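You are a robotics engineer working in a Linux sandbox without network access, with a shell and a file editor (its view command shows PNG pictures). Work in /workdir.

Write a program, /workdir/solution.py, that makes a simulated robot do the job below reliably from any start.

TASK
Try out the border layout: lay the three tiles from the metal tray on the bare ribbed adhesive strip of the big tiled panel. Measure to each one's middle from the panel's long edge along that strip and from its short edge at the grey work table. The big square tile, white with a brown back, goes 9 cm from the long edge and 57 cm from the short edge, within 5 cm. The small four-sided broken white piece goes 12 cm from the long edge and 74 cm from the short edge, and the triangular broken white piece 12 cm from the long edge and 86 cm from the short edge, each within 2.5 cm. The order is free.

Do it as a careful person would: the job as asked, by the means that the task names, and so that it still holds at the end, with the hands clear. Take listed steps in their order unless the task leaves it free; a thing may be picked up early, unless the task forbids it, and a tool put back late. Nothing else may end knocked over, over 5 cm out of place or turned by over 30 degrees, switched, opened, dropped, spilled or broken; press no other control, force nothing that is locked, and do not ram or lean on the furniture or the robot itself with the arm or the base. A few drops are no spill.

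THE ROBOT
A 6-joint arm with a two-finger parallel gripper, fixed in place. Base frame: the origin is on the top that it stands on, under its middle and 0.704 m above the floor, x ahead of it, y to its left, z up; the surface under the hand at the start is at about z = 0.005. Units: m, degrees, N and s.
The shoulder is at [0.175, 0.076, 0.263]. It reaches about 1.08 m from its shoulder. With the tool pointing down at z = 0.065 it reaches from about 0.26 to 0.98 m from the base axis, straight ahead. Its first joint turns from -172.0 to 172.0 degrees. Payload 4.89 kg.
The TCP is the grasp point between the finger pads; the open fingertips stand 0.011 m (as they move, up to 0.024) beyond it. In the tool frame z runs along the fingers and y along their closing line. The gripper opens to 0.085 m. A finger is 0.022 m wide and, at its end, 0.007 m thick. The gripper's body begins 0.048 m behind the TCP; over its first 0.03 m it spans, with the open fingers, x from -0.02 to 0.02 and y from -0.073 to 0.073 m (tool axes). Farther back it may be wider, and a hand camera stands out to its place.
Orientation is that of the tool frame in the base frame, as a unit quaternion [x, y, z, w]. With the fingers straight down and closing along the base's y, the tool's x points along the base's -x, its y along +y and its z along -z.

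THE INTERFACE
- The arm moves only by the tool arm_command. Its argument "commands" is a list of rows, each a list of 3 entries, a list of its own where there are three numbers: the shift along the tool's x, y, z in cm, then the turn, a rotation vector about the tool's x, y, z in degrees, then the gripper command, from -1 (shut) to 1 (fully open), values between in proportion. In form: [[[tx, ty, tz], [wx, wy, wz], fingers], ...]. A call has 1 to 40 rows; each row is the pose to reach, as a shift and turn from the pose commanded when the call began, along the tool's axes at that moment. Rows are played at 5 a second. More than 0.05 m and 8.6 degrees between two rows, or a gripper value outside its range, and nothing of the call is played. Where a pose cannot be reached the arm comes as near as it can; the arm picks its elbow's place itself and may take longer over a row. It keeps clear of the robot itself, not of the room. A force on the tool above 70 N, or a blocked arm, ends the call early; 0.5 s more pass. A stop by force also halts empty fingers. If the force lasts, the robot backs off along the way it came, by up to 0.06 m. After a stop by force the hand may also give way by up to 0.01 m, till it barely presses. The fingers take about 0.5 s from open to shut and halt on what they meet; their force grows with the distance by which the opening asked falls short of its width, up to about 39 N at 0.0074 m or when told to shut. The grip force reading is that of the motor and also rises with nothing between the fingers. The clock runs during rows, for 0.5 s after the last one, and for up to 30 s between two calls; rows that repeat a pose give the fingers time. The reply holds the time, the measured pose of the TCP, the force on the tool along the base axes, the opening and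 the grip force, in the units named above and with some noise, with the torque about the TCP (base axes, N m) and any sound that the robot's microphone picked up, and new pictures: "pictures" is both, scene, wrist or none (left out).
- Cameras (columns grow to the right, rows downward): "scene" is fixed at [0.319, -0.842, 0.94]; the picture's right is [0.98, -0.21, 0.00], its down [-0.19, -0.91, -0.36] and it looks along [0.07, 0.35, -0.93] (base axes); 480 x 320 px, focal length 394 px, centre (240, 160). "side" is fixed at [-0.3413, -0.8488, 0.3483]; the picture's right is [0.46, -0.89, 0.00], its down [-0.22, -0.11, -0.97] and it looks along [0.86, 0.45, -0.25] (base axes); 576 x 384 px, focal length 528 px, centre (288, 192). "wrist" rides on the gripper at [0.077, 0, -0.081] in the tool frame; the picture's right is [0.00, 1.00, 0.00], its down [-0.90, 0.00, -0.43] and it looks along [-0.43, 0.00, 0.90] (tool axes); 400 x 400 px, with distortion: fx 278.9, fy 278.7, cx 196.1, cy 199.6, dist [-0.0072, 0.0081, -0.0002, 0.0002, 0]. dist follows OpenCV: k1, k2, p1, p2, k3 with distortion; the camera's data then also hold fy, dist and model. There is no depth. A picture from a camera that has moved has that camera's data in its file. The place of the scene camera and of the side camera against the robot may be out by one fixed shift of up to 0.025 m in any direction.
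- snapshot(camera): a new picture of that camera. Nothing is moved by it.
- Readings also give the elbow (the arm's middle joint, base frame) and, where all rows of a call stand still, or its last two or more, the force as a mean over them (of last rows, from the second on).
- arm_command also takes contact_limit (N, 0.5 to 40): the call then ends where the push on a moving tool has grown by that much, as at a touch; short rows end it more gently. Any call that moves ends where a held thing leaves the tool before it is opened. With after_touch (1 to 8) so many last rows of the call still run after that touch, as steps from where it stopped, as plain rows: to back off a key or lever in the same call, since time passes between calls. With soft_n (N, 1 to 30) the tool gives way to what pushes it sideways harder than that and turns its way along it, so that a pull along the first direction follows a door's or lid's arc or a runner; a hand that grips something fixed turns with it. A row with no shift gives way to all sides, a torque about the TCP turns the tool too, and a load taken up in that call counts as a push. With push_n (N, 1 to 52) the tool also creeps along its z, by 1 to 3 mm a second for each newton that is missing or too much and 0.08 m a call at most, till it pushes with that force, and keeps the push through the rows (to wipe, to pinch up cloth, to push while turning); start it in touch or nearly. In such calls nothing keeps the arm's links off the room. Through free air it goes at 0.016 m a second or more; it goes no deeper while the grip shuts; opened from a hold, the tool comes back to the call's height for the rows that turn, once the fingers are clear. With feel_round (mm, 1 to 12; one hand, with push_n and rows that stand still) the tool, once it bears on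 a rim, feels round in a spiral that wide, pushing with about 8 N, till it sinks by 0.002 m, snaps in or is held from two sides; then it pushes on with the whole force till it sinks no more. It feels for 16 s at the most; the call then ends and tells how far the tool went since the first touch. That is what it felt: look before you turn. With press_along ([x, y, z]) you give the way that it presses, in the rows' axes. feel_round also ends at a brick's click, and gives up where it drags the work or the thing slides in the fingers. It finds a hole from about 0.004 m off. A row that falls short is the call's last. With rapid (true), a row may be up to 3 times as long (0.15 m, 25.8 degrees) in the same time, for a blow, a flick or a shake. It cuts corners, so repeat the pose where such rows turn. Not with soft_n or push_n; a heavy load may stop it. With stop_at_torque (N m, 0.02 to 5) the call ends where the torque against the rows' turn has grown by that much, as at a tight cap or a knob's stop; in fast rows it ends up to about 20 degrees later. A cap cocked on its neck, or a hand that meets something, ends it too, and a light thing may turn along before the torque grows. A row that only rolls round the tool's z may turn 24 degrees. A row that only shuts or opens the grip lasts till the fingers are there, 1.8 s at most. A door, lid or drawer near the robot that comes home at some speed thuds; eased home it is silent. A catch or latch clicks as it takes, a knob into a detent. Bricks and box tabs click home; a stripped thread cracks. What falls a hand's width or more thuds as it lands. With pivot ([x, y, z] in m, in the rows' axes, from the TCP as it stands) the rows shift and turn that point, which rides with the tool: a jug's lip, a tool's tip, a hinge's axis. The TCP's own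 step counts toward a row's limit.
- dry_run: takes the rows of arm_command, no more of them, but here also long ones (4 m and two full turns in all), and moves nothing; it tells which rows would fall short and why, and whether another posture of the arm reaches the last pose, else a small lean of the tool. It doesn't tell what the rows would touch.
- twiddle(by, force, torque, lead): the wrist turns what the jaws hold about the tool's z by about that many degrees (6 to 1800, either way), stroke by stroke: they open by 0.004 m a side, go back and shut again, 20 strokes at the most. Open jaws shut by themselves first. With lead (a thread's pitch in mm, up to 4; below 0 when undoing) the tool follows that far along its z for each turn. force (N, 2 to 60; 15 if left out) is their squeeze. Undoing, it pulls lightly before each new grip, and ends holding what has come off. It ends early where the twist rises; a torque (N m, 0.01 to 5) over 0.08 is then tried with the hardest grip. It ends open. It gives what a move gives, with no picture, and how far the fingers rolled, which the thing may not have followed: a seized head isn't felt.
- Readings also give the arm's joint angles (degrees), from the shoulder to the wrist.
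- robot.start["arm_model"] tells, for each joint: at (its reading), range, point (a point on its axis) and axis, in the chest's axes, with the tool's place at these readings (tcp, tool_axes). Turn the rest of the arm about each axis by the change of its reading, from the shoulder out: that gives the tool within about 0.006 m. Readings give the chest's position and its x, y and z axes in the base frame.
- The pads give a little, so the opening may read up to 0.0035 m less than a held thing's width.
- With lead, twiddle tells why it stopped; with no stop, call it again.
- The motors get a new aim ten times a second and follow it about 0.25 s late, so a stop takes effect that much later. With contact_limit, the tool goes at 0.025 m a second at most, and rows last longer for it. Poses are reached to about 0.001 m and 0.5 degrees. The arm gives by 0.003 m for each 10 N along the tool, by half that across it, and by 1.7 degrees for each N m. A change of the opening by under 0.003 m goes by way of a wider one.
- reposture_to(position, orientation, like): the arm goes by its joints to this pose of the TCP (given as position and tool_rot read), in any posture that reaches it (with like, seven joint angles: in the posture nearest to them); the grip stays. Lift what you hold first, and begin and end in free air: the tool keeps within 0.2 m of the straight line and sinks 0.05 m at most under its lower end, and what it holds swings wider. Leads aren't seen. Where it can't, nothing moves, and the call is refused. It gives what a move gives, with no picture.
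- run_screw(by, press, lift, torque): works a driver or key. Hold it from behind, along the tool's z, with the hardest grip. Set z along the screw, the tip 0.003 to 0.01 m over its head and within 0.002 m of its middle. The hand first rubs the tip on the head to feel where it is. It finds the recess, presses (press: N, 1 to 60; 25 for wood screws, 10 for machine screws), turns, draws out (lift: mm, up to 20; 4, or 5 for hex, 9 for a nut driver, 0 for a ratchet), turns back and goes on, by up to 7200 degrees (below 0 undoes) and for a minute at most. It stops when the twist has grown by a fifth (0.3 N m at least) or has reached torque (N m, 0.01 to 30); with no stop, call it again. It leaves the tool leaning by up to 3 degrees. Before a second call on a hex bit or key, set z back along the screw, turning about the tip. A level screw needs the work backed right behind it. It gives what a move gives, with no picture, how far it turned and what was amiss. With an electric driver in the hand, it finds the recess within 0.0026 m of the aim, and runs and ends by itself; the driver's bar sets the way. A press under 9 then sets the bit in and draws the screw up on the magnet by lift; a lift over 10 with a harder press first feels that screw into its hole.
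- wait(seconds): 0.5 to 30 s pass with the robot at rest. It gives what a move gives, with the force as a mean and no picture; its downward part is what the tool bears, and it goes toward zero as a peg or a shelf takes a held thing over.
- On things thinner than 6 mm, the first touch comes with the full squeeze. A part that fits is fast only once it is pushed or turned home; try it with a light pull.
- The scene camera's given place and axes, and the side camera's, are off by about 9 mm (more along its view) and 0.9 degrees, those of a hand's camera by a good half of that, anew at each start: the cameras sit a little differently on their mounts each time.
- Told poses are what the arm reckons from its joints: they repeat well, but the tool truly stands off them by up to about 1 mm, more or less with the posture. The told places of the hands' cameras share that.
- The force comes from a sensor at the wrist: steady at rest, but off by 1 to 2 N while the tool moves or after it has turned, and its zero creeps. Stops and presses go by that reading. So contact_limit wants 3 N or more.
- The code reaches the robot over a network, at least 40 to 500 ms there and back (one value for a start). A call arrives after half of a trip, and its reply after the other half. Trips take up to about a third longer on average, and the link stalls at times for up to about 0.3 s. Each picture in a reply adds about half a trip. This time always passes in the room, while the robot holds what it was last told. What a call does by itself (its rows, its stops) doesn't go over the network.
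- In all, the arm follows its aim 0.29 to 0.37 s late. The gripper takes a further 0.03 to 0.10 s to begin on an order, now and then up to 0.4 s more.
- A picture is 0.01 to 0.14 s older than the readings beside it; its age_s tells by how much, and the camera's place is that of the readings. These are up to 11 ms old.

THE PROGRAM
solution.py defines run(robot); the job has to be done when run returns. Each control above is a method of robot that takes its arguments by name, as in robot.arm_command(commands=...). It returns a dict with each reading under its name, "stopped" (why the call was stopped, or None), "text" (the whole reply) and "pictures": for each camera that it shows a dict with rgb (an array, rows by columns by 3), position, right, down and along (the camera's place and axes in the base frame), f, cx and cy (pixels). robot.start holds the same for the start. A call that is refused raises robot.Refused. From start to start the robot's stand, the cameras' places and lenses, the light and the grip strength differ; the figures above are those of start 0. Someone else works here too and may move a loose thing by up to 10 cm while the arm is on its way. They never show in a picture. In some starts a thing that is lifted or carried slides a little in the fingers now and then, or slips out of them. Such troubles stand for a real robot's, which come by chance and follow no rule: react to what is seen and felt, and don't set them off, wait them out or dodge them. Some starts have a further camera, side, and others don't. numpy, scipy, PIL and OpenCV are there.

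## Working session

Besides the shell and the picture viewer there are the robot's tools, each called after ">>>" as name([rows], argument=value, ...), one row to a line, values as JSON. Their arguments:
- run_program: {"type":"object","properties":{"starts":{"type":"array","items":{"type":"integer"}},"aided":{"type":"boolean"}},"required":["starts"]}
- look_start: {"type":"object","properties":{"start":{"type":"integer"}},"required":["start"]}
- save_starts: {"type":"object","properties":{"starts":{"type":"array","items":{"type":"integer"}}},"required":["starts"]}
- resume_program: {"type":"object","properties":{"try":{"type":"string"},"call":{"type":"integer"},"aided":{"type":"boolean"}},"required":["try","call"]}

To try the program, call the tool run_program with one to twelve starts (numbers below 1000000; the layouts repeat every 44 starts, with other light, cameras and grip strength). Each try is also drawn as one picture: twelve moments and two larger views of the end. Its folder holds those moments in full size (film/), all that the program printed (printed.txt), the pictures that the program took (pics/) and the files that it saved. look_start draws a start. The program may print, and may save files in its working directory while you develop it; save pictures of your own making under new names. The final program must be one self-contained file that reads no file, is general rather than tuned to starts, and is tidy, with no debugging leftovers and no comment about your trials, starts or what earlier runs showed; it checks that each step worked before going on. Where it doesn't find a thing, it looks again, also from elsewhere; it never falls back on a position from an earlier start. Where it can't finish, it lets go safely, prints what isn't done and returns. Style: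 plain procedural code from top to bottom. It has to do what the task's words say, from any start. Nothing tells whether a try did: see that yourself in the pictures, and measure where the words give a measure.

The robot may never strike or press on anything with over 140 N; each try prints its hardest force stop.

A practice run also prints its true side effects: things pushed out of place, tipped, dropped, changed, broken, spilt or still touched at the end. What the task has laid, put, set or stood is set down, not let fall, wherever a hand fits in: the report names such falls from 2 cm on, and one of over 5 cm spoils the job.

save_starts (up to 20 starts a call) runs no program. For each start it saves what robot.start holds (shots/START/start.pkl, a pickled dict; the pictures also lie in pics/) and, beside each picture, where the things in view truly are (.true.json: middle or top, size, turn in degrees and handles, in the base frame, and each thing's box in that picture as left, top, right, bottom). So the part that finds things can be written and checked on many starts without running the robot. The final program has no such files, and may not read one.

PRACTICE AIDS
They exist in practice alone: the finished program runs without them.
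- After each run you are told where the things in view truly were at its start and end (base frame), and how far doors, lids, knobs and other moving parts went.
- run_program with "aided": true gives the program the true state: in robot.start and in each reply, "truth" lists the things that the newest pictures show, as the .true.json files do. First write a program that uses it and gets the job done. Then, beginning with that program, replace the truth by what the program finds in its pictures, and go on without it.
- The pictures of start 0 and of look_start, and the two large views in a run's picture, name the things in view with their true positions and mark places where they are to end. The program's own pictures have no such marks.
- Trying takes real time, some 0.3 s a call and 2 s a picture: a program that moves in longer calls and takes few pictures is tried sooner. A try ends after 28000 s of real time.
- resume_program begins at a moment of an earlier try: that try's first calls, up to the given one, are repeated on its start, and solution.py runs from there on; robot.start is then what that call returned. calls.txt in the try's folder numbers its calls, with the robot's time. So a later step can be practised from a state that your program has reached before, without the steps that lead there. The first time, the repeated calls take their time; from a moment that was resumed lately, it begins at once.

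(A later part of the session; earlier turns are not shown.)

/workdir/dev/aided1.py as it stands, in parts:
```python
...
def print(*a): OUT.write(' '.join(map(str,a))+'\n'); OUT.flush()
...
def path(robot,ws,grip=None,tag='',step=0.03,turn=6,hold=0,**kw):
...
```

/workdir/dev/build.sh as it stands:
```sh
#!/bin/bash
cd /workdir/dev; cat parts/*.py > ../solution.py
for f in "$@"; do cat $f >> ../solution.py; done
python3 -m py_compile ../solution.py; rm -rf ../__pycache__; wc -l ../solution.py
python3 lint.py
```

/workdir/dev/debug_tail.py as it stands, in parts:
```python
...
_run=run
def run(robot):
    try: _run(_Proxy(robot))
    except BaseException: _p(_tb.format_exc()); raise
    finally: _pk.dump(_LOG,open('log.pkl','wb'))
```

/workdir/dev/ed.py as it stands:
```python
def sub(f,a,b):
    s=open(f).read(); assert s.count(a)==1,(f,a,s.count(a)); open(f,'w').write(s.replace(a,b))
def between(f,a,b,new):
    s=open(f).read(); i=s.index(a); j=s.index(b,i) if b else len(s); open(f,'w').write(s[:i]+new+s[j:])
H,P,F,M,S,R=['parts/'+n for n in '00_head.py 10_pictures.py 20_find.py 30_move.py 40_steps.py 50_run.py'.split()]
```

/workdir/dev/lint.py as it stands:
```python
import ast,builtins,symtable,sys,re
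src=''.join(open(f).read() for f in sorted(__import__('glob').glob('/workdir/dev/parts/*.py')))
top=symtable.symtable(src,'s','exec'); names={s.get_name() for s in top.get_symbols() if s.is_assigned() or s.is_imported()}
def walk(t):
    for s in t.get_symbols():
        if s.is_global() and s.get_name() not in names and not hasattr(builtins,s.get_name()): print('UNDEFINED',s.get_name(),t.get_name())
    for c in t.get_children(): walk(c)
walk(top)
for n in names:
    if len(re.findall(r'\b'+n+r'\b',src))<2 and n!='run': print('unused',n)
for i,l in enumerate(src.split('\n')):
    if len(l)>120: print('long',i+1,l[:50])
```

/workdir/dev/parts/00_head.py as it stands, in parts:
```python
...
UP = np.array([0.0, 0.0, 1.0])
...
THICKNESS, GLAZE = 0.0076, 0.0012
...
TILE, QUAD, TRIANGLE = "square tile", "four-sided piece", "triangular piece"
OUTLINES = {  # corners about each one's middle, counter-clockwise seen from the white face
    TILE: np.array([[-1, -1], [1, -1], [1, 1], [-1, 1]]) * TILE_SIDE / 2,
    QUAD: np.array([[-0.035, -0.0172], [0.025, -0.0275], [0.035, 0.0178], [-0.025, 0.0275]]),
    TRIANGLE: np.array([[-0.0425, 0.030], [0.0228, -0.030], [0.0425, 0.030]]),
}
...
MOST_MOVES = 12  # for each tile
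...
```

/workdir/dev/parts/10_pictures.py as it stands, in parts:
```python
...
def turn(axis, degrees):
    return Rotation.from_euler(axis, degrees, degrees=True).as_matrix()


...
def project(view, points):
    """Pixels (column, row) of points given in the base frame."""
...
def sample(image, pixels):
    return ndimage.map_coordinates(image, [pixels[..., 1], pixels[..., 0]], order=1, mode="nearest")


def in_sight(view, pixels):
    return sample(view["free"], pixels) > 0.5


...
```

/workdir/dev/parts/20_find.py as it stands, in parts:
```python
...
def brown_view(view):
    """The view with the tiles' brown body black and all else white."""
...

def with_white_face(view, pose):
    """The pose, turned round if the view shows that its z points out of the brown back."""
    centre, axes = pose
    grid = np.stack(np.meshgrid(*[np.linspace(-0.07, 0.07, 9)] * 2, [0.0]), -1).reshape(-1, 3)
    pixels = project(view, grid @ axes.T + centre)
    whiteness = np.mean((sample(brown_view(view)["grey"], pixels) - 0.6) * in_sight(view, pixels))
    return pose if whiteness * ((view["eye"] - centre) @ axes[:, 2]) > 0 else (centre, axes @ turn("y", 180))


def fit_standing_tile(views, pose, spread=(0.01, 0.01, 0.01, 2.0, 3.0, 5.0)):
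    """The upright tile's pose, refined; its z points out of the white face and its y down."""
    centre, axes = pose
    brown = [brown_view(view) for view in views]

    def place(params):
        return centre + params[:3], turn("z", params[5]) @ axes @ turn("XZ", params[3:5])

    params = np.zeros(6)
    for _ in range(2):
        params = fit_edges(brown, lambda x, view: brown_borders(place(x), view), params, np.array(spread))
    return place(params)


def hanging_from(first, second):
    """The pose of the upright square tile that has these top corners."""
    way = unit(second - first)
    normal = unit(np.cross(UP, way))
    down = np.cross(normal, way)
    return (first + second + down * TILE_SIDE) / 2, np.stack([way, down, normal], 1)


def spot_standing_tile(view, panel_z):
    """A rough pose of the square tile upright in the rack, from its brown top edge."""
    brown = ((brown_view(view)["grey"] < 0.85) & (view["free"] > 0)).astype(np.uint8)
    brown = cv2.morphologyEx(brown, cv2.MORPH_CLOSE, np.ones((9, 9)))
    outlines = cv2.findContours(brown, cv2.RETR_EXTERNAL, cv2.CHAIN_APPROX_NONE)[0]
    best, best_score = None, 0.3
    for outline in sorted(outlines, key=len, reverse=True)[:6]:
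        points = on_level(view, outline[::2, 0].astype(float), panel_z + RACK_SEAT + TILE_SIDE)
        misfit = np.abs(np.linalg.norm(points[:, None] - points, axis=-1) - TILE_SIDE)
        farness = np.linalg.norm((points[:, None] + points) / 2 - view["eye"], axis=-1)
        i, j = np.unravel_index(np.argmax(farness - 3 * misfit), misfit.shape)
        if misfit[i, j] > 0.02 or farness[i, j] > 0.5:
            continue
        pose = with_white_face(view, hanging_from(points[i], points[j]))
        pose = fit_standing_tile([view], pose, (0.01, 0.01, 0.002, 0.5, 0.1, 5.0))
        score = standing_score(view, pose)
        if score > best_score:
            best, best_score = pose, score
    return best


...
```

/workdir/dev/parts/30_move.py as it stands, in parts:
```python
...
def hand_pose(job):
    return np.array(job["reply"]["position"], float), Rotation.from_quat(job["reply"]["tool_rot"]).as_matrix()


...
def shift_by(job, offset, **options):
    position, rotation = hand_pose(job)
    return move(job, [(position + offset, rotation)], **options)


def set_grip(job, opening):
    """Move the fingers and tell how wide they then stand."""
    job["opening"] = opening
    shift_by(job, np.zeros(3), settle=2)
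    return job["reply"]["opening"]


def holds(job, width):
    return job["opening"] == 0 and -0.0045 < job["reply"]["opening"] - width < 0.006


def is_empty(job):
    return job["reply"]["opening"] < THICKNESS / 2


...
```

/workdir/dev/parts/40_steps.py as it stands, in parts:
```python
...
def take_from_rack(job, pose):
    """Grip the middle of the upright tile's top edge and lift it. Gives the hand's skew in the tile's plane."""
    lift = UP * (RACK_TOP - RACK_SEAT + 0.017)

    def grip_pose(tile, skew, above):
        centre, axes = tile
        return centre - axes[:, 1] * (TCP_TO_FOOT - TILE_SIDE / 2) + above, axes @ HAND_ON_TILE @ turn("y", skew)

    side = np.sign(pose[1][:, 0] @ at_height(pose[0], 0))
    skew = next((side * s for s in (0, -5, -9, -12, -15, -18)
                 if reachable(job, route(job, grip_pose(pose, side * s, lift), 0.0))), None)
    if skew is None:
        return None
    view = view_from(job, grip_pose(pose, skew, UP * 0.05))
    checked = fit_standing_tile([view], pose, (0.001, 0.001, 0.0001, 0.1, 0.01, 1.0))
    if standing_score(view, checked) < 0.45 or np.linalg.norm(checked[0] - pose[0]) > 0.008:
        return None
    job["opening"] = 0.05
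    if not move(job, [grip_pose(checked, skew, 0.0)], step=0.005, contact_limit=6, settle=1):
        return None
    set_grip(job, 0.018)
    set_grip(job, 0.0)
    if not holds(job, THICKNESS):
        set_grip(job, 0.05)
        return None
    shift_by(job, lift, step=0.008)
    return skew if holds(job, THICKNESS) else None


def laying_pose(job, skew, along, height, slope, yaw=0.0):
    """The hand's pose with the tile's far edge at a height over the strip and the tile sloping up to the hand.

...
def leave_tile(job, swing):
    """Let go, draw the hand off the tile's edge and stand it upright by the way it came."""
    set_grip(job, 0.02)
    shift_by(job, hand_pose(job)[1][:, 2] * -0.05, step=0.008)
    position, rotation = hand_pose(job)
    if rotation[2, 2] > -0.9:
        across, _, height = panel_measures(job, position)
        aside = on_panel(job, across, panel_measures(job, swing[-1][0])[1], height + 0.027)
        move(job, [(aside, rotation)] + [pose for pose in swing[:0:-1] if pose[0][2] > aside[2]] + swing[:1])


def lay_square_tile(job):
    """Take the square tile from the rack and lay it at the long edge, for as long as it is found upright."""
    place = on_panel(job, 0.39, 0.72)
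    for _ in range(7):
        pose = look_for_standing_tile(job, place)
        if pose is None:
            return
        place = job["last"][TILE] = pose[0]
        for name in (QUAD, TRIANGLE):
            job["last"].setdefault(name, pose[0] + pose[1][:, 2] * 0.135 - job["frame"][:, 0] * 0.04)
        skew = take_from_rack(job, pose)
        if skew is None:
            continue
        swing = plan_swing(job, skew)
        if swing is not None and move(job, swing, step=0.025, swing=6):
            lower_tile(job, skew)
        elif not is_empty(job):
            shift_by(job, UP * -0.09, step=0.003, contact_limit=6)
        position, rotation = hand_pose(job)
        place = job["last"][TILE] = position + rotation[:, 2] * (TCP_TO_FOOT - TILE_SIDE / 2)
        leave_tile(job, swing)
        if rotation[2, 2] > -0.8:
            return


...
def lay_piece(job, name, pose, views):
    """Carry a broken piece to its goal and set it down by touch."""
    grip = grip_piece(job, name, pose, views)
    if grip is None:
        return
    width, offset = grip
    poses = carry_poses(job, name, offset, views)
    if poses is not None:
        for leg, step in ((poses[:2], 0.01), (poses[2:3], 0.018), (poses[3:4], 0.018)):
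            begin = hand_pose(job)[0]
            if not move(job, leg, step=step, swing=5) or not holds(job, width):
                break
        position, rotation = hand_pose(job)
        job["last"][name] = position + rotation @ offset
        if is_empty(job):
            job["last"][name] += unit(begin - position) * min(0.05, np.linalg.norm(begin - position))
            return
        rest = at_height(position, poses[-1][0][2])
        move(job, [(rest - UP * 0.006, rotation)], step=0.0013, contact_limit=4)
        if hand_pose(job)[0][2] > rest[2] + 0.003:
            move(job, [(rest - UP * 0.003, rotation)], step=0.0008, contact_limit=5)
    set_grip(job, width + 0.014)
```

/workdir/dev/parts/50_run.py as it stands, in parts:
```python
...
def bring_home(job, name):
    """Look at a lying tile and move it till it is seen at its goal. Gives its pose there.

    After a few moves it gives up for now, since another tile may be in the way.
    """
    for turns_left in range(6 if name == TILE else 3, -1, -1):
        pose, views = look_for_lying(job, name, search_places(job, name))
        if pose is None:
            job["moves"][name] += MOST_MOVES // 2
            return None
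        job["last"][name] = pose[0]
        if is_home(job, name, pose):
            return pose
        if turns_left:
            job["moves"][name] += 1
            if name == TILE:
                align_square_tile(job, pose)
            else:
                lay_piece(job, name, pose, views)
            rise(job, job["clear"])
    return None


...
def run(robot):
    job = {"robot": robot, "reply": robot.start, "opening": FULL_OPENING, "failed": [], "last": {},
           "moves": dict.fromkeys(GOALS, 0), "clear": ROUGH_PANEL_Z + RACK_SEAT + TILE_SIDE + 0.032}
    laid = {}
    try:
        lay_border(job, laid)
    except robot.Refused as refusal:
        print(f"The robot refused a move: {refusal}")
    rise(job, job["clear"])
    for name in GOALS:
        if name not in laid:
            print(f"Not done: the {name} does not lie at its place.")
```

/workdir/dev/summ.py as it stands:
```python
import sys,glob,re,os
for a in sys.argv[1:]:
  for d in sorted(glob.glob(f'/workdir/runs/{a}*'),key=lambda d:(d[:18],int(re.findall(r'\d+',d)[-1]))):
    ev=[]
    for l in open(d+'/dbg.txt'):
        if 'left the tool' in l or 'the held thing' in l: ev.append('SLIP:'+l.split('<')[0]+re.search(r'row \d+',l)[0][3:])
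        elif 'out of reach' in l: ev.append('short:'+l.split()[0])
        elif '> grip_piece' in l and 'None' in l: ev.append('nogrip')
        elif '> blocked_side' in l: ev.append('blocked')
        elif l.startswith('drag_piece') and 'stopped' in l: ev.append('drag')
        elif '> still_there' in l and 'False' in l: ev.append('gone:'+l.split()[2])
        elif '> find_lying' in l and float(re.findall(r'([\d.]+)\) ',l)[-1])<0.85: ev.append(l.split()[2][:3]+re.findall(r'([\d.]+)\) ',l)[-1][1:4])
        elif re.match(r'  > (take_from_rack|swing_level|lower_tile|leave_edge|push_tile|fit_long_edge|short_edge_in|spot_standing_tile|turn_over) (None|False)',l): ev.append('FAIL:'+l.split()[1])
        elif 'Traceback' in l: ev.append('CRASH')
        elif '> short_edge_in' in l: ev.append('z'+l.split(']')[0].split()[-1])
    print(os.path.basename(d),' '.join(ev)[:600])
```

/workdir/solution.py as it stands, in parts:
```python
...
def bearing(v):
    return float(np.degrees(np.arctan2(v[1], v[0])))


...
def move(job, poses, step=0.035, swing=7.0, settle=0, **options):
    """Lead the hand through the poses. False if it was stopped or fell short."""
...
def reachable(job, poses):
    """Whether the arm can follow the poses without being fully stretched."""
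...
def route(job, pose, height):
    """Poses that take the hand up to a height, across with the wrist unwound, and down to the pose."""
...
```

View /workdir/runs/019_start1/film.png

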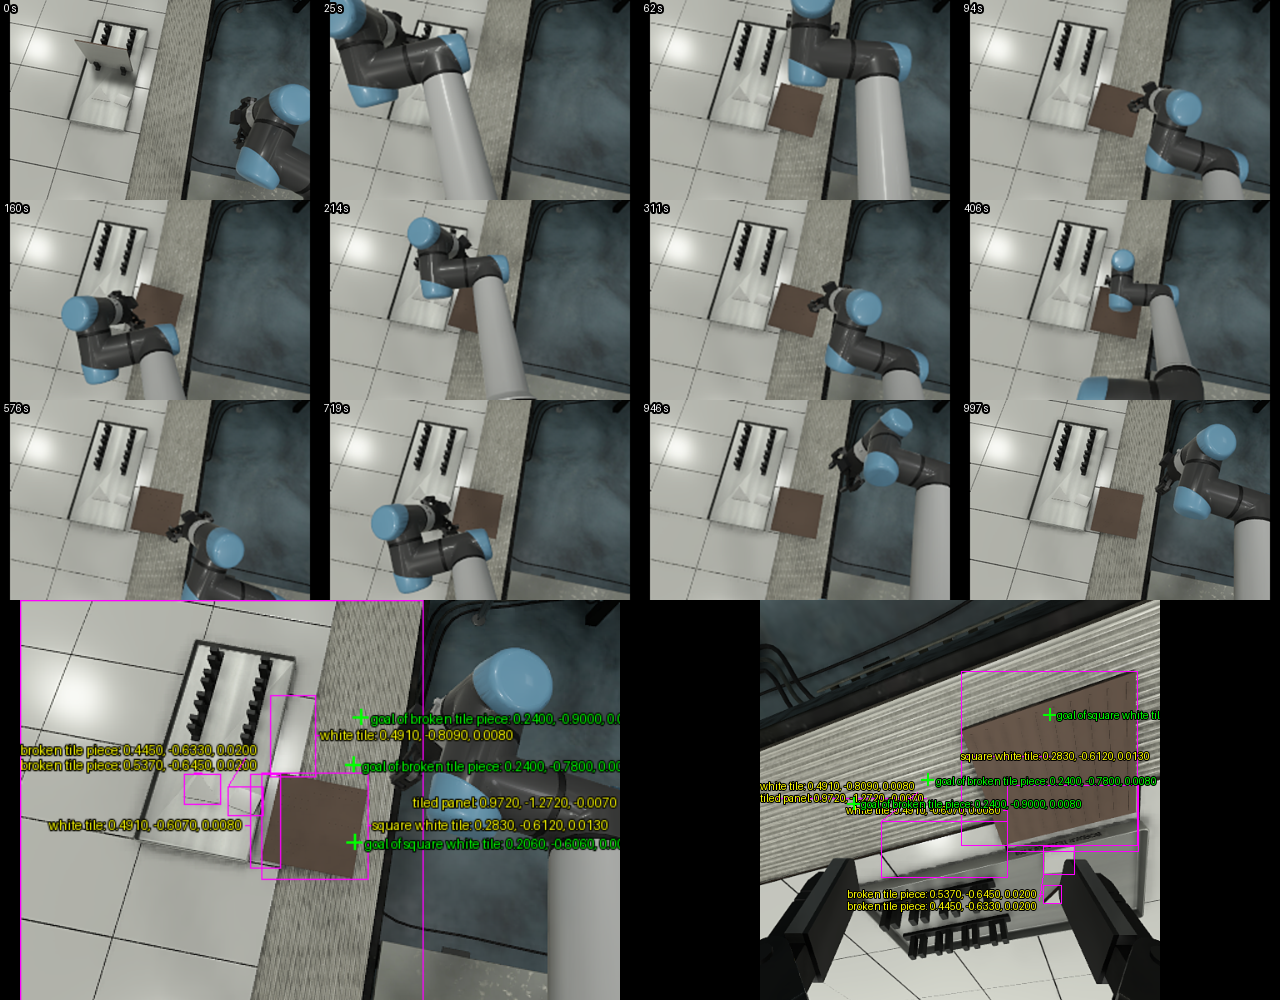

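```bash
cd /workdir/dev; cat > e1.py <<'EOF'
from ed import *
between(F,'def with_white_face','def fit_standing_tile','''def looks_white(view, name, pose):
    """Whether the side of a tile that the view shows is white rather than brown."""
    centre, axes = pose
    spots = np.multiply.outer(np.linspace(0.1, 0.7, 7), OUTLINES[name]) @ axes[:, :2].T + centre
    pixels = project(view, spots)
    return np.mean((sample(brown_view(view)["grey"], pixels) - 0.6) * in_sight(view, pixels)) >= 0


''')
sub(F,'''        pose = with_white_face(view, hanging_from(points[i], points[j]))
''','''        pose = hanging_from(points[i], points[j])
        if looks_white(view, TILE, pose) != ((view["eye"] - pose[0]) @ pose[1][:, 2] > 0):
            pose = hanging_from(points[j], points[i])
''')
sub(R,'''        job["last"][name] = pose[0]
        if is_home''','''        if not any(looks_white(view, name, pose) for view in views):
            print(f"The {name} lies with its brown back up and cannot be turned over.")
            job["moves"][name] = MOST_MOVES
            return None
        job["last"][name] = pose[0]
        if is_home''')
sub(S,'''    if rotation[2, 2] > -0.9:
        across''','''    if swing is not None and rotation[2, 2] > -0.9:
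        across''')
sub(S,'''            shift_by(job, UP * -0.09, step=0.003, contact_limit=6)
        position''','''            shift_by(job, UP * -0.09, step=0.003, contact_limit=6)
        if is_empty(job):
            print(f"The {TILE} slipped out of the fingers on the way; looking for it again.")
        position''')
sub(S,'''    shift_by(job, lift, step=0.008)
    return skew if holds(job, THICKNESS) else None
''','''    shift_by(job, lift, step=0.008)
    if is_empty(job):
        print(f"The {TILE} slipped out of the fingers over the rack; looking for it again.")
        return None
    return skew
''')
sub(S,'''        if is_empty(job):
            job["last"][name] +=''','''        if is_empty(job):
            print(f"The {name} slipped out of the fingers; looking for it again.")
            job["last"][name] +=''')
sub(R,'''        print(f"The robot refused a move: {refusal}")
''','''        print(f"The robot refused a move: {refusal}")
        let_go(job)
''')
sub(R,'''def run(robot):''','''def let_go(job):
    """Set down whatever is still held, and draw the fingers off it."""
    if job["opening"] == 0 and not is_empty(job):
        shift_by(job, UP * -0.11, step=0.003, contact_limit=6)
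        set_grip(job, job["reply"]["opening"] + 0.014)
        shift_by(job, hand_pose(job)[1][:, 2] * -0.05, step=0.008)


def run(robot):''')
EOF
python3 e1.py; ./build.sh debug_tail.py; python3 - <<'EOF'
import sys; sys.path.insert(0,'/workdir/dev')
import numpy as np
src=''.join(open('/workdir/dev/parts/'+n).read() for n in '00_head.py 10_pictures.py 20_find.py'.split())
exec(src)
a,b=np.array([0,0,.2]),np.array([.2,0.02,.21])
p=hanging_from(a,b); q=hanging_from(b,a)
print(np.allclose(p[0],q[0]), np.allclose(p[1]@turn('y',180),q[1]))
EOF
```

```text
1248 ../solution.py
True True
```

>>> run_program(starts=[200,201,202,203,204,205,206,207,208,209,210,211])

```text
start 200: the program ran to its end; ended at 222 s after 106 calls; force stops 0; side effects: none; picture: runs/020_start200/film.png
truly, at the start (base frame, m): square white tile middle [0.53, -0.725, 0.124], turned -99.0 degrees; third border spot on the panel top [0.236, -0.556, 0.005], turned -180.0 degrees; broken tile piece middle [0.537, -0.595, 0.02], turned 180.0 degrees; tiled panel middle [0.973, -1.222, -0.007], turned -180.0 degrees; broken tile piece middle [0.445, -0.583, 0.02], turned 180.0 degrees
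truly, at the end (base frame, m): square white tile middle [0.213, -0.564, 0.008], turned 180.0 degrees; third border spot on the panel top [0.236, -0.556, 0.005], turned -180.0 degrees; broken tile piece middle [0.244, -0.854, 0.008], turned -180.0 degrees; tiled panel middle [0.973, -1.222, -0.007], turned -180.0 degrees; broken tile piece middle [0.244, -0.734, 0.008], turned -180.0 degrees; white tile middle [0.491, -0.556, 0.008], turned -180.0 degrees; white tile middle [0.491, -0.759, 0.008], turned 180.0 degrees

start 201: the program ran to its end; ended at 215 s after 109 calls; force stops 0; side effects: none; picture: runs/020_start201/film.png
truly, at the start (base frame, m): square white tile middle [0.53, -0.775, 0.124], turned -99.0 degrees; third border spot on the panel top [0.236, -0.606, 0.005], turned 180.0 degrees; broken tile piece middle [0.537, -0.645, 0.02], turned 180.0 degrees; tiled panel middle [0.972, -1.272, -0.007], turned 180.0 degrees; broken tile piece middle [0.445, -0.633, 0.02], turned 180.0 degrees
truly, at the end (base frame, m): square white tile middle [0.213, -0.612, 0.008], turned 180.0 degrees; third border spot on the panel top [0.236, -0.606, 0.005], turned 180.0 degrees; broken tile piece middle [0.244, -0.904, 0.008], turned 180.0 degrees; tiled panel middle [0.972, -1.272, -0.007], turned 180.0 degrees; broken tile piece middle [0.245, -0.783, 0.008], turned 180.0 degrees; white tile middle [0.491, -0.607, 0.008], turned 180.0 degrees; white tile middle [0.491, -0.809, 0.008], turned 180.0 degrees

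start 202: the program ran to its end; ended at 241 s after 105 calls; force stops 0; side effects: none; picture: runs/020_start202/film.png
truly, at the start (base frame, m): square white tile middle [0.53, -0.725, 0.124], turned -99.0 degrees; third border spot on the panel top [0.236, -0.556, 0.005], turned -180.0 degrees; broken tile piece middle [0.537, -0.595, 0.02], turned 180.0 degrees; tiled panel middle [0.973, -1.222, -0.007], turned -180.0 degrees; broken tile piece middle [0.445, -0.583, 0.02], turned 180.0 degrees
truly, at the end (base frame, m): square white tile middle [0.214, -0.563, 0.008], turned 180.0 degrees; third border spot on the panel top [0.236, -0.556, 0.005], turned -180.0 degrees; broken tile piece middle [0.243, -0.852, 0.008], turned 180.0 degrees; tiled panel middle [0.973, -1.222, -0.007], turned -180.0 degrees; broken tile piece middle [0.243, -0.732, 0.008], turned 180.0 degrees; white tile middle [0.491, -0.556, 0.008], turned -180.0 degrees

start 203: the program ran to its end; ended at 283 s after 126 calls; force stops 0; side effects: none; picture: runs/020_start203/film.png
truly, at the start (base frame, m): square white tile middle [0.53, -0.775, 0.124], turned -99.0 degrees; third border spot on the panel top [0.236, -0.606, 0.005], turned -180.0 degrees; broken tile piece middle [0.537, -0.645, 0.02], turned 180.0 degrees; tiled panel middle [0.973, -1.272, -0.007], turned -180.0 degrees; broken tile piece middle [0.445, -0.633, 0.02], turned 180.0 degrees; tile behind the corner tile middle [0.491, -0.404, 0.008], turned -180.0 degrees
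truly, at the end (base frame, m): square white tile middle [0.214, -0.611, 0.008], turned 179.0 degrees; third border spot on the panel top [0.236, -0.606, 0.005], turned -180.0 degrees; broken tile piece middle [0.246, -0.903, 0.008], turned -179.0 degrees; tiled panel middle [0.973, -1.272, -0.007], turned -180.0 degrees; broken tile piece middle [0.244, -0.782, 0.008], turned 180.0 degrees; white tile middle [0.491, -0.606, 0.008], turned -180.0 degrees; white tile middle [0.491, -0.809, 0.008], turned 180.0 degrees
The triangular piece slipped out of the fingers; looking for it again.

start 204: the program ran to its end; ended at 217 s after 105 calls; force stops 0; side effects: none; picture: runs/020_start204/film.png
truly, at the start (base frame, m): square white tile middle [0.53, -0.725, 0.124], turned -99.0 degrees; third border spot on the panel top [0.236, -0.556, 0.005], turned -180.0 degrees; broken tile piece middle [0.537, -0.595, 0.02], turned 180.0 degrees; tiled panel middle [0.973, -1.222, -0.007], turned -180.0 degrees; broken tile piece middle [0.445, -0.583, 0.02], turned 180.0 degrees; tile behind the corner tile middle [0.491, -0.354, 0.008], turned -180.0 degrees; white tile middle [0.491, -0.556, 0.008], turned -180.0 degrees; front right corner tile middle [0.491, -0.152, 0.008], turned -180.0 degrees; side tray middle [0.53, -0.7, 0.04], turned -90.0 degrees
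truly, at the end (base frame, m): square white tile middle [0.213, -0.562, 0.008], turned -179.0 degrees; third border spot on the panel top [0.236, -0.556, 0.005], turned -180.0 degrees; broken tile piece middle [0.246, -0.853, 0.008], turned -180.0 degrees; tiled panel middle [0.973, -1.222, -0.007], turned -180.0 degrees; broken tile piece middle [0.245, -0.733, 0.008], turned 180.0 degrees; white tile middle [0.491, -0.556, 0.008], turned -180.0 degrees; white tile middle [0.491, -0.759, 0.008], turned 180.0 degrees

start 205: the program ran to its end; ended at 233 s after 108 calls; force stops 0; side effects: none; picture: runs/020_start205/film.png
truly, at the start (base frame, m): square white tile middle [0.53, -0.775, 0.124], turned -99.0 degrees; third border spot on the panel top [0.236, -0.606, 0.005], turned -180.0 degrees; broken tile piece middle [0.537, -0.645, 0.02], turned 180.0 degrees; tiled panel middle [0.973, -1.272, -0.007], turned -180.0 degrees; broken tile piece middle [0.445, -0.633, 0.02], turned 180.0 degrees; tile behind the corner tile middle [0.491, -0.404, 0.008], turned -180.0 degrees; white tile middle [0.491, -0.606, 0.008], turned -180.0 degrees; front right corner tile middle [0.491, -0.202, 0.008], turned -180.0 degrees; side tray middle [0.53, -0.75, 0.04], turned -90.0 degrees
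truly, at the end (base frame, m): square white tile middle [0.213, -0.613, 0.008], turned -180.0 degrees; third border spot on the panel top [0.236, -0.606, 0.005], turned -180.0 degrees; broken tile piece middle [0.245, -0.904, 0.008], turned -180.0 degrees; tiled panel middle [0.973, -1.272, -0.007], turned -180.0 degrees; broken tile piece middle [0.245, -0.783, 0.008], turned 180.0 degrees; white tile middle [0.491, -0.606, 0.008], turned -180.0 degrees

start 206: the program ran to its end; ended at 250 s after 124 calls; force stops 0; side effects: none; picture: runs/020_start206/film.png
truly, at the start (base frame, m): square white tile middle [0.53, -0.725, 0.124], turned -99.0 degrees; third border spot on the panel top [0.236, -0.556, 0.005], turned -180.0 degrees; broken tile piece middle [0.537, -0.595, 0.02], turned 180.0 degrees; tiled panel middle [0.973, -1.222, -0.007], turned -180.0 degrees; broken tile piece middle [0.445, -0.583, 0.02], turned 180.0 degrees; white tile middle [0.491, -0.556, 0.008], turned -180.0 degrees
truly, at the end (base frame, m): square white tile middle [0.214, -0.563, 0.008], turned 180.0 degrees; third border spot on the panel top [0.236, -0.556, 0.005], turned -180.0 degrees; broken tile piece middle [0.245, -0.854, 0.008], turned -180.0 degrees; tiled panel middle [0.973, -1.222, -0.007], turned -180.0 degrees; broken tile piece middle [0.245, -0.734, 0.008], turned 177.0 degrees; white tile middle [0.491, -0.556, 0.008], turned -180.0 degrees; white tile middle [0.491, -0.759, 0.008], turned 180.0 degrees

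start 207: the program ran to its end; ended at 254 s after 124 calls; force stops 0; side effects: none; picture: runs/020_start207/film.png
truly, at the start (base frame, m): square white tile middle [0.53, -0.775, 0.124], turned -99.0 degrees; third border spot on the panel top [0.236, -0.606, 0.005], turned -180.0 degrees; broken tile piece middle [0.537, -0.645, 0.02], turned 180.0 degrees; tiled panel middle [0.973, -1.272, -0.007], turned -180.0 degrees; broken tile piece middle [0.445, -0.633, 0.02], turned 180.0 degrees; tile behind the corner tile middle [0.491, -0.404, 0.008], turned -180.0 degrees; front right corner tile middle [0.491, -0.202, 0.008], turned -180.0 degrees; white tile middle [0.491, -0.606, 0.008], turned -180.0 degrees
truly, at the end (base frame, m): square white tile middle [0.214, -0.613, 0.008], turned -180.0 degrees; third border spot on the panel top [0.236, -0.606, 0.005], turned -180.0 degrees; broken tile piece middle [0.246, -0.904, 0.008], turned 179.0 degrees; tiled panel middle [0.973, -1.272, -0.007], turned -180.0 degrees; broken tile piece middle [0.247, -0.784, 0.008], turned 180.0 degrees; white tile middle [0.491, -0.606, 0.008], turned -180.0 degrees
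The triangular piece slipped out of the fingers; looking for it again.

start 208: the program ran to its end; ended at 236 s after 105 calls; force stops 0; side effects: none; picture: runs/020_start208/film.png
truly, at the start (base frame, m): square white tile middle [0.53, -0.725, 0.124], turned -99.0 degrees; third border spot on the panel top [0.236, -0.556, 0.005], turned -180.0 degrees; broken tile piece middle [0.537, -0.595, 0.02], turned 180.0 degrees; tiled panel middle [0.973, -1.222, -0.007], turned -180.0 degrees; broken tile piece middle [0.445, -0.583, 0.02], turned 180.0 degrees; white tile middle [0.491, -0.556, 0.008], turned -180.0 degrees; white tile middle [0.491, -0.759, 0.008], turned 180.0 degrees; side tray middle [0.53, -0.7, 0.04], turned -90.0 degrees
truly, at the end (base frame, m): square white tile middle [0.214, -0.56, 0.008], turned -179.0 degrees; third border spot on the panel top [0.236, -0.556, 0.005], turned -180.0 degrees; broken tile piece middle [0.245, -0.853, 0.008], turned 180.0 degrees; tiled panel middle [0.973, -1.222, -0.007], turned -180.0 degrees; broken tile piece middle [0.245, -0.733, 0.008], turned 180.0 degrees; white tile middle [0.491, -0.556, 0.008], turned -180.0 degrees; white tile middle [0.491, -0.759, 0.008], turned 180.0 degrees

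start 209: the program ran to its end; ended at 213 s after 108 calls; force stops 0; side effects: none; picture: runs/020_start209/film.png
truly, at the start (base frame, m): square white tile middle [0.53, -0.775, 0.124], turned -99.0 degrees; third border spot on the panel top [0.236, -0.606, 0.005], turned -180.0 degrees; broken tile piece middle [0.537, -0.645, 0.02], turned 180.0 degrees; tiled panel middle [0.973, -1.272, -0.007], turned -180.0 degrees; broken tile piece middle [0.445, -0.633, 0.02], turned 180.0 degrees
truly, at the end (base frame, m): square white tile middle [0.214, -0.611, 0.008], turned 180.0 degrees; third border spot on the panel top [0.236, -0.606, 0.005], turned -180.0 degrees; broken tile piece middle [0.243, -0.903, 0.008], turned 180.0 degrees; tiled panel middle [0.973, -1.272, -0.007], turned -180.0 degrees; broken tile piece middle [0.245, -0.784, 0.008], turned -180.0 degrees; white tile middle [0.491, -0.606, 0.008], turned -180.0 degrees; white tile middle [0.491, -0.809, 0.008], turned 180.0 degrees

start 210: the program ran to its end; ended at 253 s after 114 calls; force stops 0; side effects: none; picture: runs/020_start210/film.png
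truly, at the start (base frame, m): square white tile middle [0.53, -0.725, 0.124], turned -99.0 degrees; third border spot on the panel top [0.236, -0.556, 0.005], turned -180.0 degrees; broken tile piece middle [0.537, -0.595, 0.02], turned 180.0 degrees; tiled panel middle [0.973, -1.222, -0.007], turned -180.0 degrees; broken tile piece middle [0.445, -0.583, 0.02], turned 180.0 degrees; white tile middle [0.491, -0.556, 0.008], turned -180.0 degrees; tile behind the corner tile middle [0.491, -0.354, 0.008], turned -180.0 degrees
truly, at the end (base frame, m): square white tile middle [0.204, -0.562, 0.008], turned 180.0 degrees; third border spot on the panel top [0.236, -0.556, 0.005], turned -180.0 degrees; broken tile piece middle [0.243, -0.853, 0.008], turned -180.0 degrees; tiled panel middle [0.973, -1.222, -0.007], turned -180.0 degrees; broken tile piece middle [0.243, -0.732, 0.008], turned -172.0 degrees; white tile middle [0.491, -0.556, 0.008], turned -180.0 degrees

start 211: the program ran to its end; ended at 263 s after 130 calls; force stops 0; side effects: none; picture: runs/020_start211/film.png
truly, at the start (base frame, m): square white tile middle [0.53, -0.775, 0.124], turned -99.0 degrees; third border spot on the panel top [0.236, -0.606, 0.005], turned -180.0 degrees; broken tile piece middle [0.537, -0.645, 0.02], turned 180.0 degrees; tiled panel middle [0.973, -1.272, -0.007], turned -180.0 degrees; broken tile piece middle [0.445, -0.633, 0.02], turned 180.0 degrees
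truly, at the end (base frame, m): square white tile middle [0.213, -0.612, 0.008], turned 180.0 degrees; third border spot on the panel top [0.236, -0.606, 0.005], turned -180.0 degrees; broken tile piece middle [0.246, -0.904, 0.008], turned -180.0 degrees; tiled panel middle [0.973, -1.272, -0.007], turned -180.0 degrees; broken tile piece middle [0.245, -0.784, 0.008], turned 180.0 degrees; white tile middle [0.491, -0.606, 0.008], turned -180.0 degrees; white tile middle [0.491, -0.809, 0.008], turned 180.0 degrees
```

```bash
cd /workdir/dev; python3 summ.py 020
```

```text
020_start200 z0.0011
020_start201 short:view_from<measure_long_edge z-0.0006
020_start202 z-0.0002
020_start203 z-0.0011 SLIP:lay_piece 9
020_start204 z0.0002
020_start205 z0.001
020_start206 z0.0012 blocked gone:four-sided nogrip
020_start207 z0.0006 SLIP:lay_piece 5
020_start208 z0.0007
020_start209 z0.0014
020_start210 z0.0002 nogrip
020_start211 short:view_from<rough_long_edge z0.0002 nogrip
```

```bash
cd /workdir/runs; head -12 020_start201/dbg.txt | cut -c1-330; echo; head -16 020_start211/dbg.txt | cut -c1-330; echo; grep -B12 -A3 "grip_piece.*None" 020_start210/dbg.txt | cut -c1-200;  grep -B12 -A3 "grip_piece.*None" 020_start211/dbg.txt | cut -c1-200
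```

```text
view_from<measure_long_edge 1.4 [-0.1129, -0.7244, 0.2672] F [-0.4, -0.2, -0.2] T [0.06, -0.06, 0.03] open 0.0851 0.2 [-114, 36, 0, 68, 104, 90, -114]  [('out of reach, approached ', "row 2 (row 2: the arm would meet the robot's body; short by 0.008 m and 0.0 degrees)")] pic0
view_from<measure_long_edge 2.5 [-0.1133, -0.7246, 0.2672] F [-0.1, 0.2, -0.2] T [0.0, 0.0, 0.03] open 0.0851 0.1 [-114, 36, 0, 68, 104, 90, -114]   pic1
view_from<measure_long_edge 6.0 [0.2148, -0.6207, 0.2596] F [-0.3, 0.2, -1.1] T [-0.05, -0.01, 0.01] open 0.0851 0.1 [-88, 23, 0, 90, 113, 90, -88]   pic2
view_from<measure_long_edge 10.1 [0.1436, -0.6979, 0.2587] F [-2.4, 1.7, 0.4] T [-0.22, -0.33, 0.04] open 0.0851 0.2 [-94, 31, 0, 78, 109, 90, -4]   pic3
view_from<measure_long_edge 14.2 [0.0682, -0.6339, 0.2592] F [-3.7, 1.8, -0.2] T [-0.23, -0.49, 0.04] open 0.0851 0.1 [-102, 22, 0, 92, 114, 90, 69]   pic4
  > fit_long_edge (([ 0.1241 -0.7316 -0.0006],[1.     0.0002 0.    ]),[-0.0015 -0.0068 -0.0035 -0.4128  0.1922 -0.3435]) 0.2s
view_from<measure_panel 21.0 [0.32, -0.129, 0.2556] F [0.4, -0.7, -0.5] T [0.09, 0.08, 0.03] open 0.0851 0.1 [-54, -30, 0, 140, 110, 90, -54]   pic5
  > short_edge_in [ 0.124  -0.0433 -0.0006] 0.0s
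view_from<look_for_standing_tile 26.1 [0.5127, -0.6978, 0.3738] F [-1.3, 2.0, 0.5] T [-0.2, -0.12, 0.12] open 0.0851 0.1 [-64, 38, 0, 57, 114, 100, 25]   pic6
  > spot_standing_tile ([ 0.5302 -0.7768  0.1211],R[x0.3 z89.8]) 0.2s
view_from<look_for_standing_tile 30.3 [0.4539, -0.777, 0.2879] F [1.0, 0.6, 1.0] T [-0.07, 0.24, 0.0] open 0.0851 0.0 [-80, 50, 0, 46, 102, 62, -78]   pic7
  > measure_standing_tile ([ 0.53   -0.7741  0.1225],R[x0.5 z89.6]) 0.3s

   dry reachable<view_from would fall short: row 1, 2, 3, 4, 5, 6, 7, 8, 9, 10, 11, 12, 13, 14, 15, 16, 17, 18, 19, 20, 21, 22, 23, 24, 25, 26 (row 1: the arm would meet the rob
view_from<rough_long_edge 1.9 [-0.1819, -0.7381, 0.4457] F [0.1, 0.6, -0.1] T [-0.09, 0.01, -0.01] open 0.0851 0.1 [-118, 43, 0, 30, 73, 90, -118]  [('out of reach, approached ', "row 2 (row 2: the arm would meet the robot's body; short by 0.014 m and 0.0 degrees)")] pic0
view_from<rough_long_edge 3.2 [-0.182, -0.7382, 0.4454] F [-0.1, 0.4, -0.4] T [-0.07, -0.01, 0.0] open 0.0851 0.1 [-118, 43, 0, 30, 73, 90, -118]   pic1
   dry reachable<view_from would fall short: row 1, 2, 3, 4, 5, 6, 7, 8, 9, 10, 11, 12, 13, 14, 15 (row 1: the arm would meet the robot's body; short by 0.02 m and 0.0 degrees; 
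view_from<measure_long_edge 8.0 [0.0234, -0.6199, 0.2587] F [0.9, 0.0, 0.2] T [0.0, 0.12, 0.0] open 0.0851 0.0 [-106, 20, 0, 94, 114, 90, -106]   pic2
view_from<measure_long_edge 11.0 [0.2197, -0.6199, 0.2597] F [-0.2, 0.1, -0.1] T [-0.02, -0.03, 0.0] open 0.0851 0.1 [-88, 23, 0, 90, 113, 90, -88]   pic3
view_from<measure_long_edge 15.3 [0.1445, -0.6971, 0.2591] F [-5.5, -0.1, -0.1] T [0.06, -0.92, -0.04] open 0.0851 0.0 [-94, 31, 0, 78, 109, 90, -4]   pic4
view_from<measure_long_edge 19.4 [0.0686, -0.6333, 0.2586] F [-8.1, -0.6, -0.5] T [0.15, -1.34, -0.04] open 0.0851 0.0 [-101, 22, 0, 92, 114, 90, 69]   pic5
  > fit_long_edge (([ 0.1245 -0.6215  0.0002],[ 1.     -0.0003  0.    ]),[ 0.0017 -0.0023  0.0015 -0.0421 -0.3153  0.0143]) 0.2s
view_from<measure_panel 26.6 [0.3214, -0.13, 0.2565] F [0.4, -0.4, 0.3] T [0.06, 0.06, 0.01] open 0.0851 0.0 [-54, -29, 0, 139, 110, 90, -54]   pic6
  > short_edge_in [ 0.1247 -0.0443  0.0002] 0.0s
view_from<look_for_standing_tile 31.9 [0.5171, -0.6969, 0.3759] F [-5.2, 0.5, -0.4] T [-0.02, -0.81, 0.22] open 0.0851 0.0 [-63, 38, 0, 56, 114, 99, 25]   pic7
  > spot_standing_tile ([ 0.5297 -0.7768  0.1222],R[x-0.1 z89.8]) 0.2s
view_from<look_for_standing_tile 36.3 [0.4532, -0.7767, 0.2886] F [0.0, -0.1, -0.2] T [0.02, 0.0, -0.06] open 0.0851 0.1 [-80, 50, 0, 47, 102, 62, -78]   pic8
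  > measure_standing_tile ([ 0.5293 -0.7746  0.1235],R[x0.2 z89.7]) 0.3s
   dry reachable<take_from_rack would fall short: row 4, 5 (row 4: joint 3 at its end (1 is at the shoulder); short by 0.004 m and 1.0 degrees; no clear posture reaches the last pose

view_from<look_for_lying 91.4 [0.452, -0.6178, 0.1655] F [-4.8, -3.5, -2.5] T [0.39, -0.66, 0.02] open 0.0853 0.0 [-73, 41, 0, 76, 112, 74, -109]   pic10
view_from<look_for_lying 98.6 [0.523, -0.5585, 0.1659] F [-3.5, -1.1, -0.6] T [0.14, -0.37, 0.02] open 0.0853 0.0 [-56, 40, 0, 80, 123, 106, 79]   pic11
  > find_lying four-sided piece (([ 0.4442 -0.5827  0.0204],R[x179.6 z0.0]),0.9501) 0.2s
  > plan_grip four-sided piece (0,[ 0.4441 -0.583   0.0204],R[x169.9 z180.0],0.0463) 0.0s
view_from<grip_piece 104.6 [0.4245, -0.5791, 0.1057] F [-5.6, -4.2, -2.5] T [0.52, -0.72, 0.0] open 0.0853 0.1 [-69, 39, 0, 90, 129, 90, -59]   pic12
  > still_there four-sided piece True 0.0s
grip_piece<lay_piece 106.0 [0.4437, -0.5831, 0.0887] F [-6.2, -3.7, -2.7] T [0.41, -0.79, 0.02] open 0.0624 0.1 [-68, 42, 0, 88, 130, 90, -57]   
grip_piece<lay_piece 108.7 [0.4447, -0.5833, 0.046] F [1.1, 0.2, 0.7] T [-0.03, 0.14, 0.0] open 0.0624 0.1 [-68, 46, 0, 89, 134, 90, -58]   
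grip_piece<lay_piece 112.1 [0.4447, -0.5833, 0.0349] F [-0.4, 0.3, -0.1] T [0.03, -0.06, -0.02] open 0.0624 0.1 [-68, 47, 0, 88, 135, 90, -58] stopped in row 13: the force on the tool changed b  
grip_piece<lay_piece 113.2 [0.4449, -0.5836, 0.0386] F [-0.2, -0.3, -1.0] T [0.04, -0.01, -0.04] open 0.0624 0.1 [-68, 46, 0, 88, 134, 90, -58]   
set_grip<grip_piece 115.3 [0.4446, -0.5841, 0.0403] F [-0.3, -1.6, 3.1] T [-0.03, -0.03, -0.04] open 0.0 31.4 [-68, 46, 0, 88, 134, 90, -58]   
set_grip<grip_piece 117.6 [0.4446, -0.5838, 0.0403] F [-0.2, 0.5, -1.0] T [-0.07, -0.03, -0.01] open 0.0629 0.1 [-68, 46, 0, 88, 134, 90, -58]   
  > grip_piece four-sided piece None 0.1s
rise<bring_home 119.3 [0.4445, -0.5835, 0.1112] F [-0.3, 0.6, -0.8] T [-0.07, -0.06, -0.03] open 0.0629 0.1 [-68, 40, 0, 87, 127, 90, -58]   
view_from<look_for_lying 122.5 [0.406, -0.6091, 0.1655] F [0.2, 0.2, -1.0] T [-0.04, -0.01, 0.0] open 0.0853 0.0 [-77, 37, 0, 82, 114, 75, -112]   pic13
view_from<look_for_lying 129.7 [0.4767, -0.5495, 0.1653] F [1.3, 2.0, 1.8] T [-0.12, 0.14, -0.04] open 0.0853 0.0 [-58, 35, 0, 89, 128, 106, 76]   pic14
view_from<look_for_lying 177.2 [0.4505, -0.6661, 0.1664] F [2.9, -0.5, -0.4] T [0.04, 0.45, 0.04] open 0.0851 0.2 [-75, 46, 0, 66, 107, 74, -110]   pic19
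view_from<look_for_lying 184.5 [0.5222, -0.6065, 0.1655] F [-7.6, -0.2, 0.1] T [0.08, -1.21, 0.16] open 0.0851 0.0 [-58, 44, 0, 73, 120, 106, 76]   pic20
  > find_lying triangular piece (([ 0.5372 -0.6455  0.0205],R[x-0.2 z0.0]),0.9467) 0.2s
  > plan_grip triangular piece (0,[ 0.5581 -0.6347  0.0205],R[x137.2 z180.0],0.0575) 0.0s
view_from<grip_piece 189.5 [0.543, -0.6216, 0.105] F [-2.9, 0.2, -0.1] T [-0.02, -0.48, -0.01] open 0.0851 0.0 [-62, 51, 0, 68, 119, 90, -19]   pic21
  > still_there triangular piece True 0.0s
grip_piece<lay_piece 190.8 [0.5585, -0.6339, 0.0861] F [-3.1, 0.3, 0.3] T [-0.04, -0.5, -0.03] open 0.0744 0.0 [-61, 55, 0, 62, 117, 90, -19]   
grip_piece<lay_piece 193.5 [0.5585, -0.6352, 0.0429] F [0.1, -0.3, 0.4] T [0.04, 0.01, 0.01] open 0.0744 0.0 [-62, 58, 0, 63, 121, 90, -19]   
grip_piece<lay_piece 196.9 [0.5578, -0.6349, 0.0318] F [-0.1, 0.1, 1.0] T [-0.03, 0.02, 0.0] open 0.0744 0.3 [-62, 59, 0, 64, 122, 90, -18] stopped in row 13: the force on the tool changed b  
grip_piece<lay_piece 197.9 [0.5578, -0.6349, 0.0363] F [0.5, -0.1, -1.1] T [0.02, 0.06, -0.02] open 0.0744 0.1 [-62, 58, 0, 64, 122, 90, -18]   
set_grip<grip_piece 199.9 [0.5581, -0.6352, 0.0405] F [-2.0, 1.5, 8.8] T [0.06, 0.11, -0.02] open 0.0 17.1 [-62, 58, 0, 64, 122, 90, -18]   
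set_grip<grip_piece 202.2 [0.5579, -0.6351, 0.0406] F [0.4, 0.5, -0.4] T [-0.06, 0.06, -0.02] open 0.074 0.0 [-62, 58, 0, 64, 122, 90, -18]   
  > grip_piece triangular piece None 0.1s
rise<bring_home 203.8 [0.5575, -0.6342, 0.1078] F [0.2, 0.2, -0.9] T [-0.02, 0.02, -0.02] open 0.074 0.1 [-62, 53, 0, 62, 116, 90, -18]   
rise<view_from 205.1 [0.5576, -0.6342, 0.1128] F [0.3, -0.1, -0.7] T [0.03, 0.04, -0.02] open 0.074 0.1 [-62, 53, 0, 62, 115, 90, -18]   
view_from<look_for_lying 209.1 [0.4997, -0.6724, 0.1658] F [5.9, -0.1, -1.0] T [0.0, 0.91, 0.1] open 0.0847 0.1 [-71, 50, 0, 59, 104, 74, -107]   pic22
```

View /workdir/runs/020_start211/film.png

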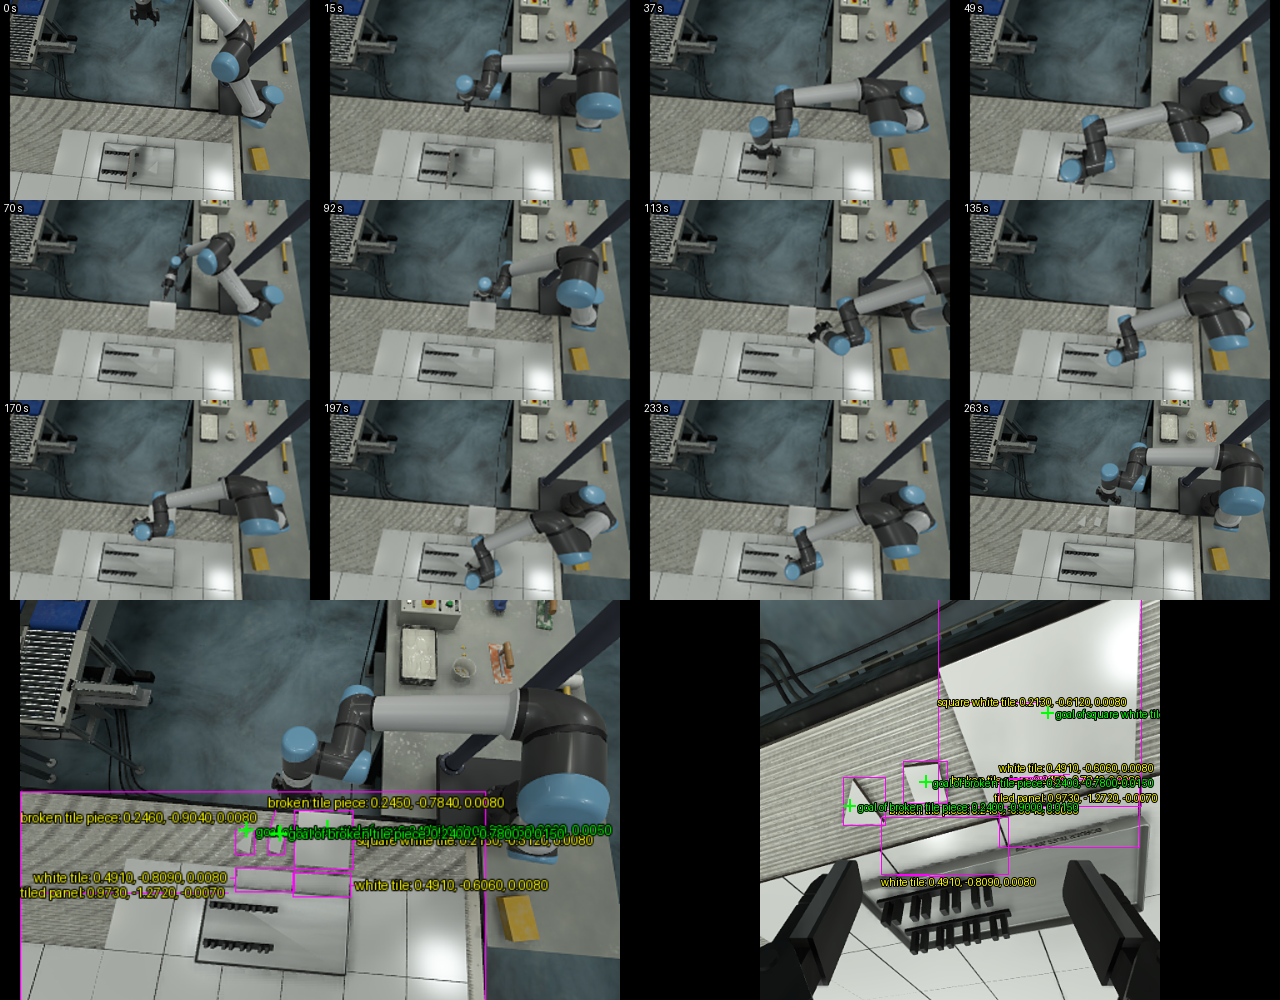

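```bash
cd /workdir/dev; cat > e1.py <<'EOF'
from ed import *
between(M,'    direct = route(job, pose, job["clear"])','def wrist_view','''    for angle in (0, bearing(pose[0]) - bearing(hand_pose(job)[0]), 20, -20):
        position, rotation = hand_pose(job)
        aside = [(turn("z", angle) @ position, rotation)] if angle else []
        way = aside + route(job, pose, job["clear"])
        if reachable(job, way):
            arrived = move(job, way, **options)
            if arrived or job["reply"]["stopped"]:
                return arrived
    return move(job, route(job, pose, job["clear"]), **options)


''')
EOF
python3 e1.py; ./build.sh debug_tail.py; grep -n -A18 "^def travel" ../solution.py
```

```text
1252 ../solution.py
626:def travel(job, pose, **options):
627-    """Take the empty hand to a pose, high over everything, swinging aside first if the elbow needs room."""
628-    rise(job, job["clear"])
629-    for angle in (0, bearing(pose[0]) - bearing(hand_pose(job)[0]), 20, -20):
630-        position, rotation = hand_pose(job)
631-        aside = [(turn("z", angle) @ position, rotation)] if angle else []
632-        way = aside + route(job, pose, job["clear"])
633-        if reachable(job, way):
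634-            arrived = move(job, way, **options)
635-            if arrived or job["reply"]["stopped"]:
636-                return arrived
637-    return move(job, route(job, pose, job["clear"]), **options)
638-
639-
640-def wrist_view(job):
641-    return make_view(job["reply"]["pictures"]["wrist"], hand_pose(job), job["mount"])
642-
643-
644-def view_from(job, pose):
```

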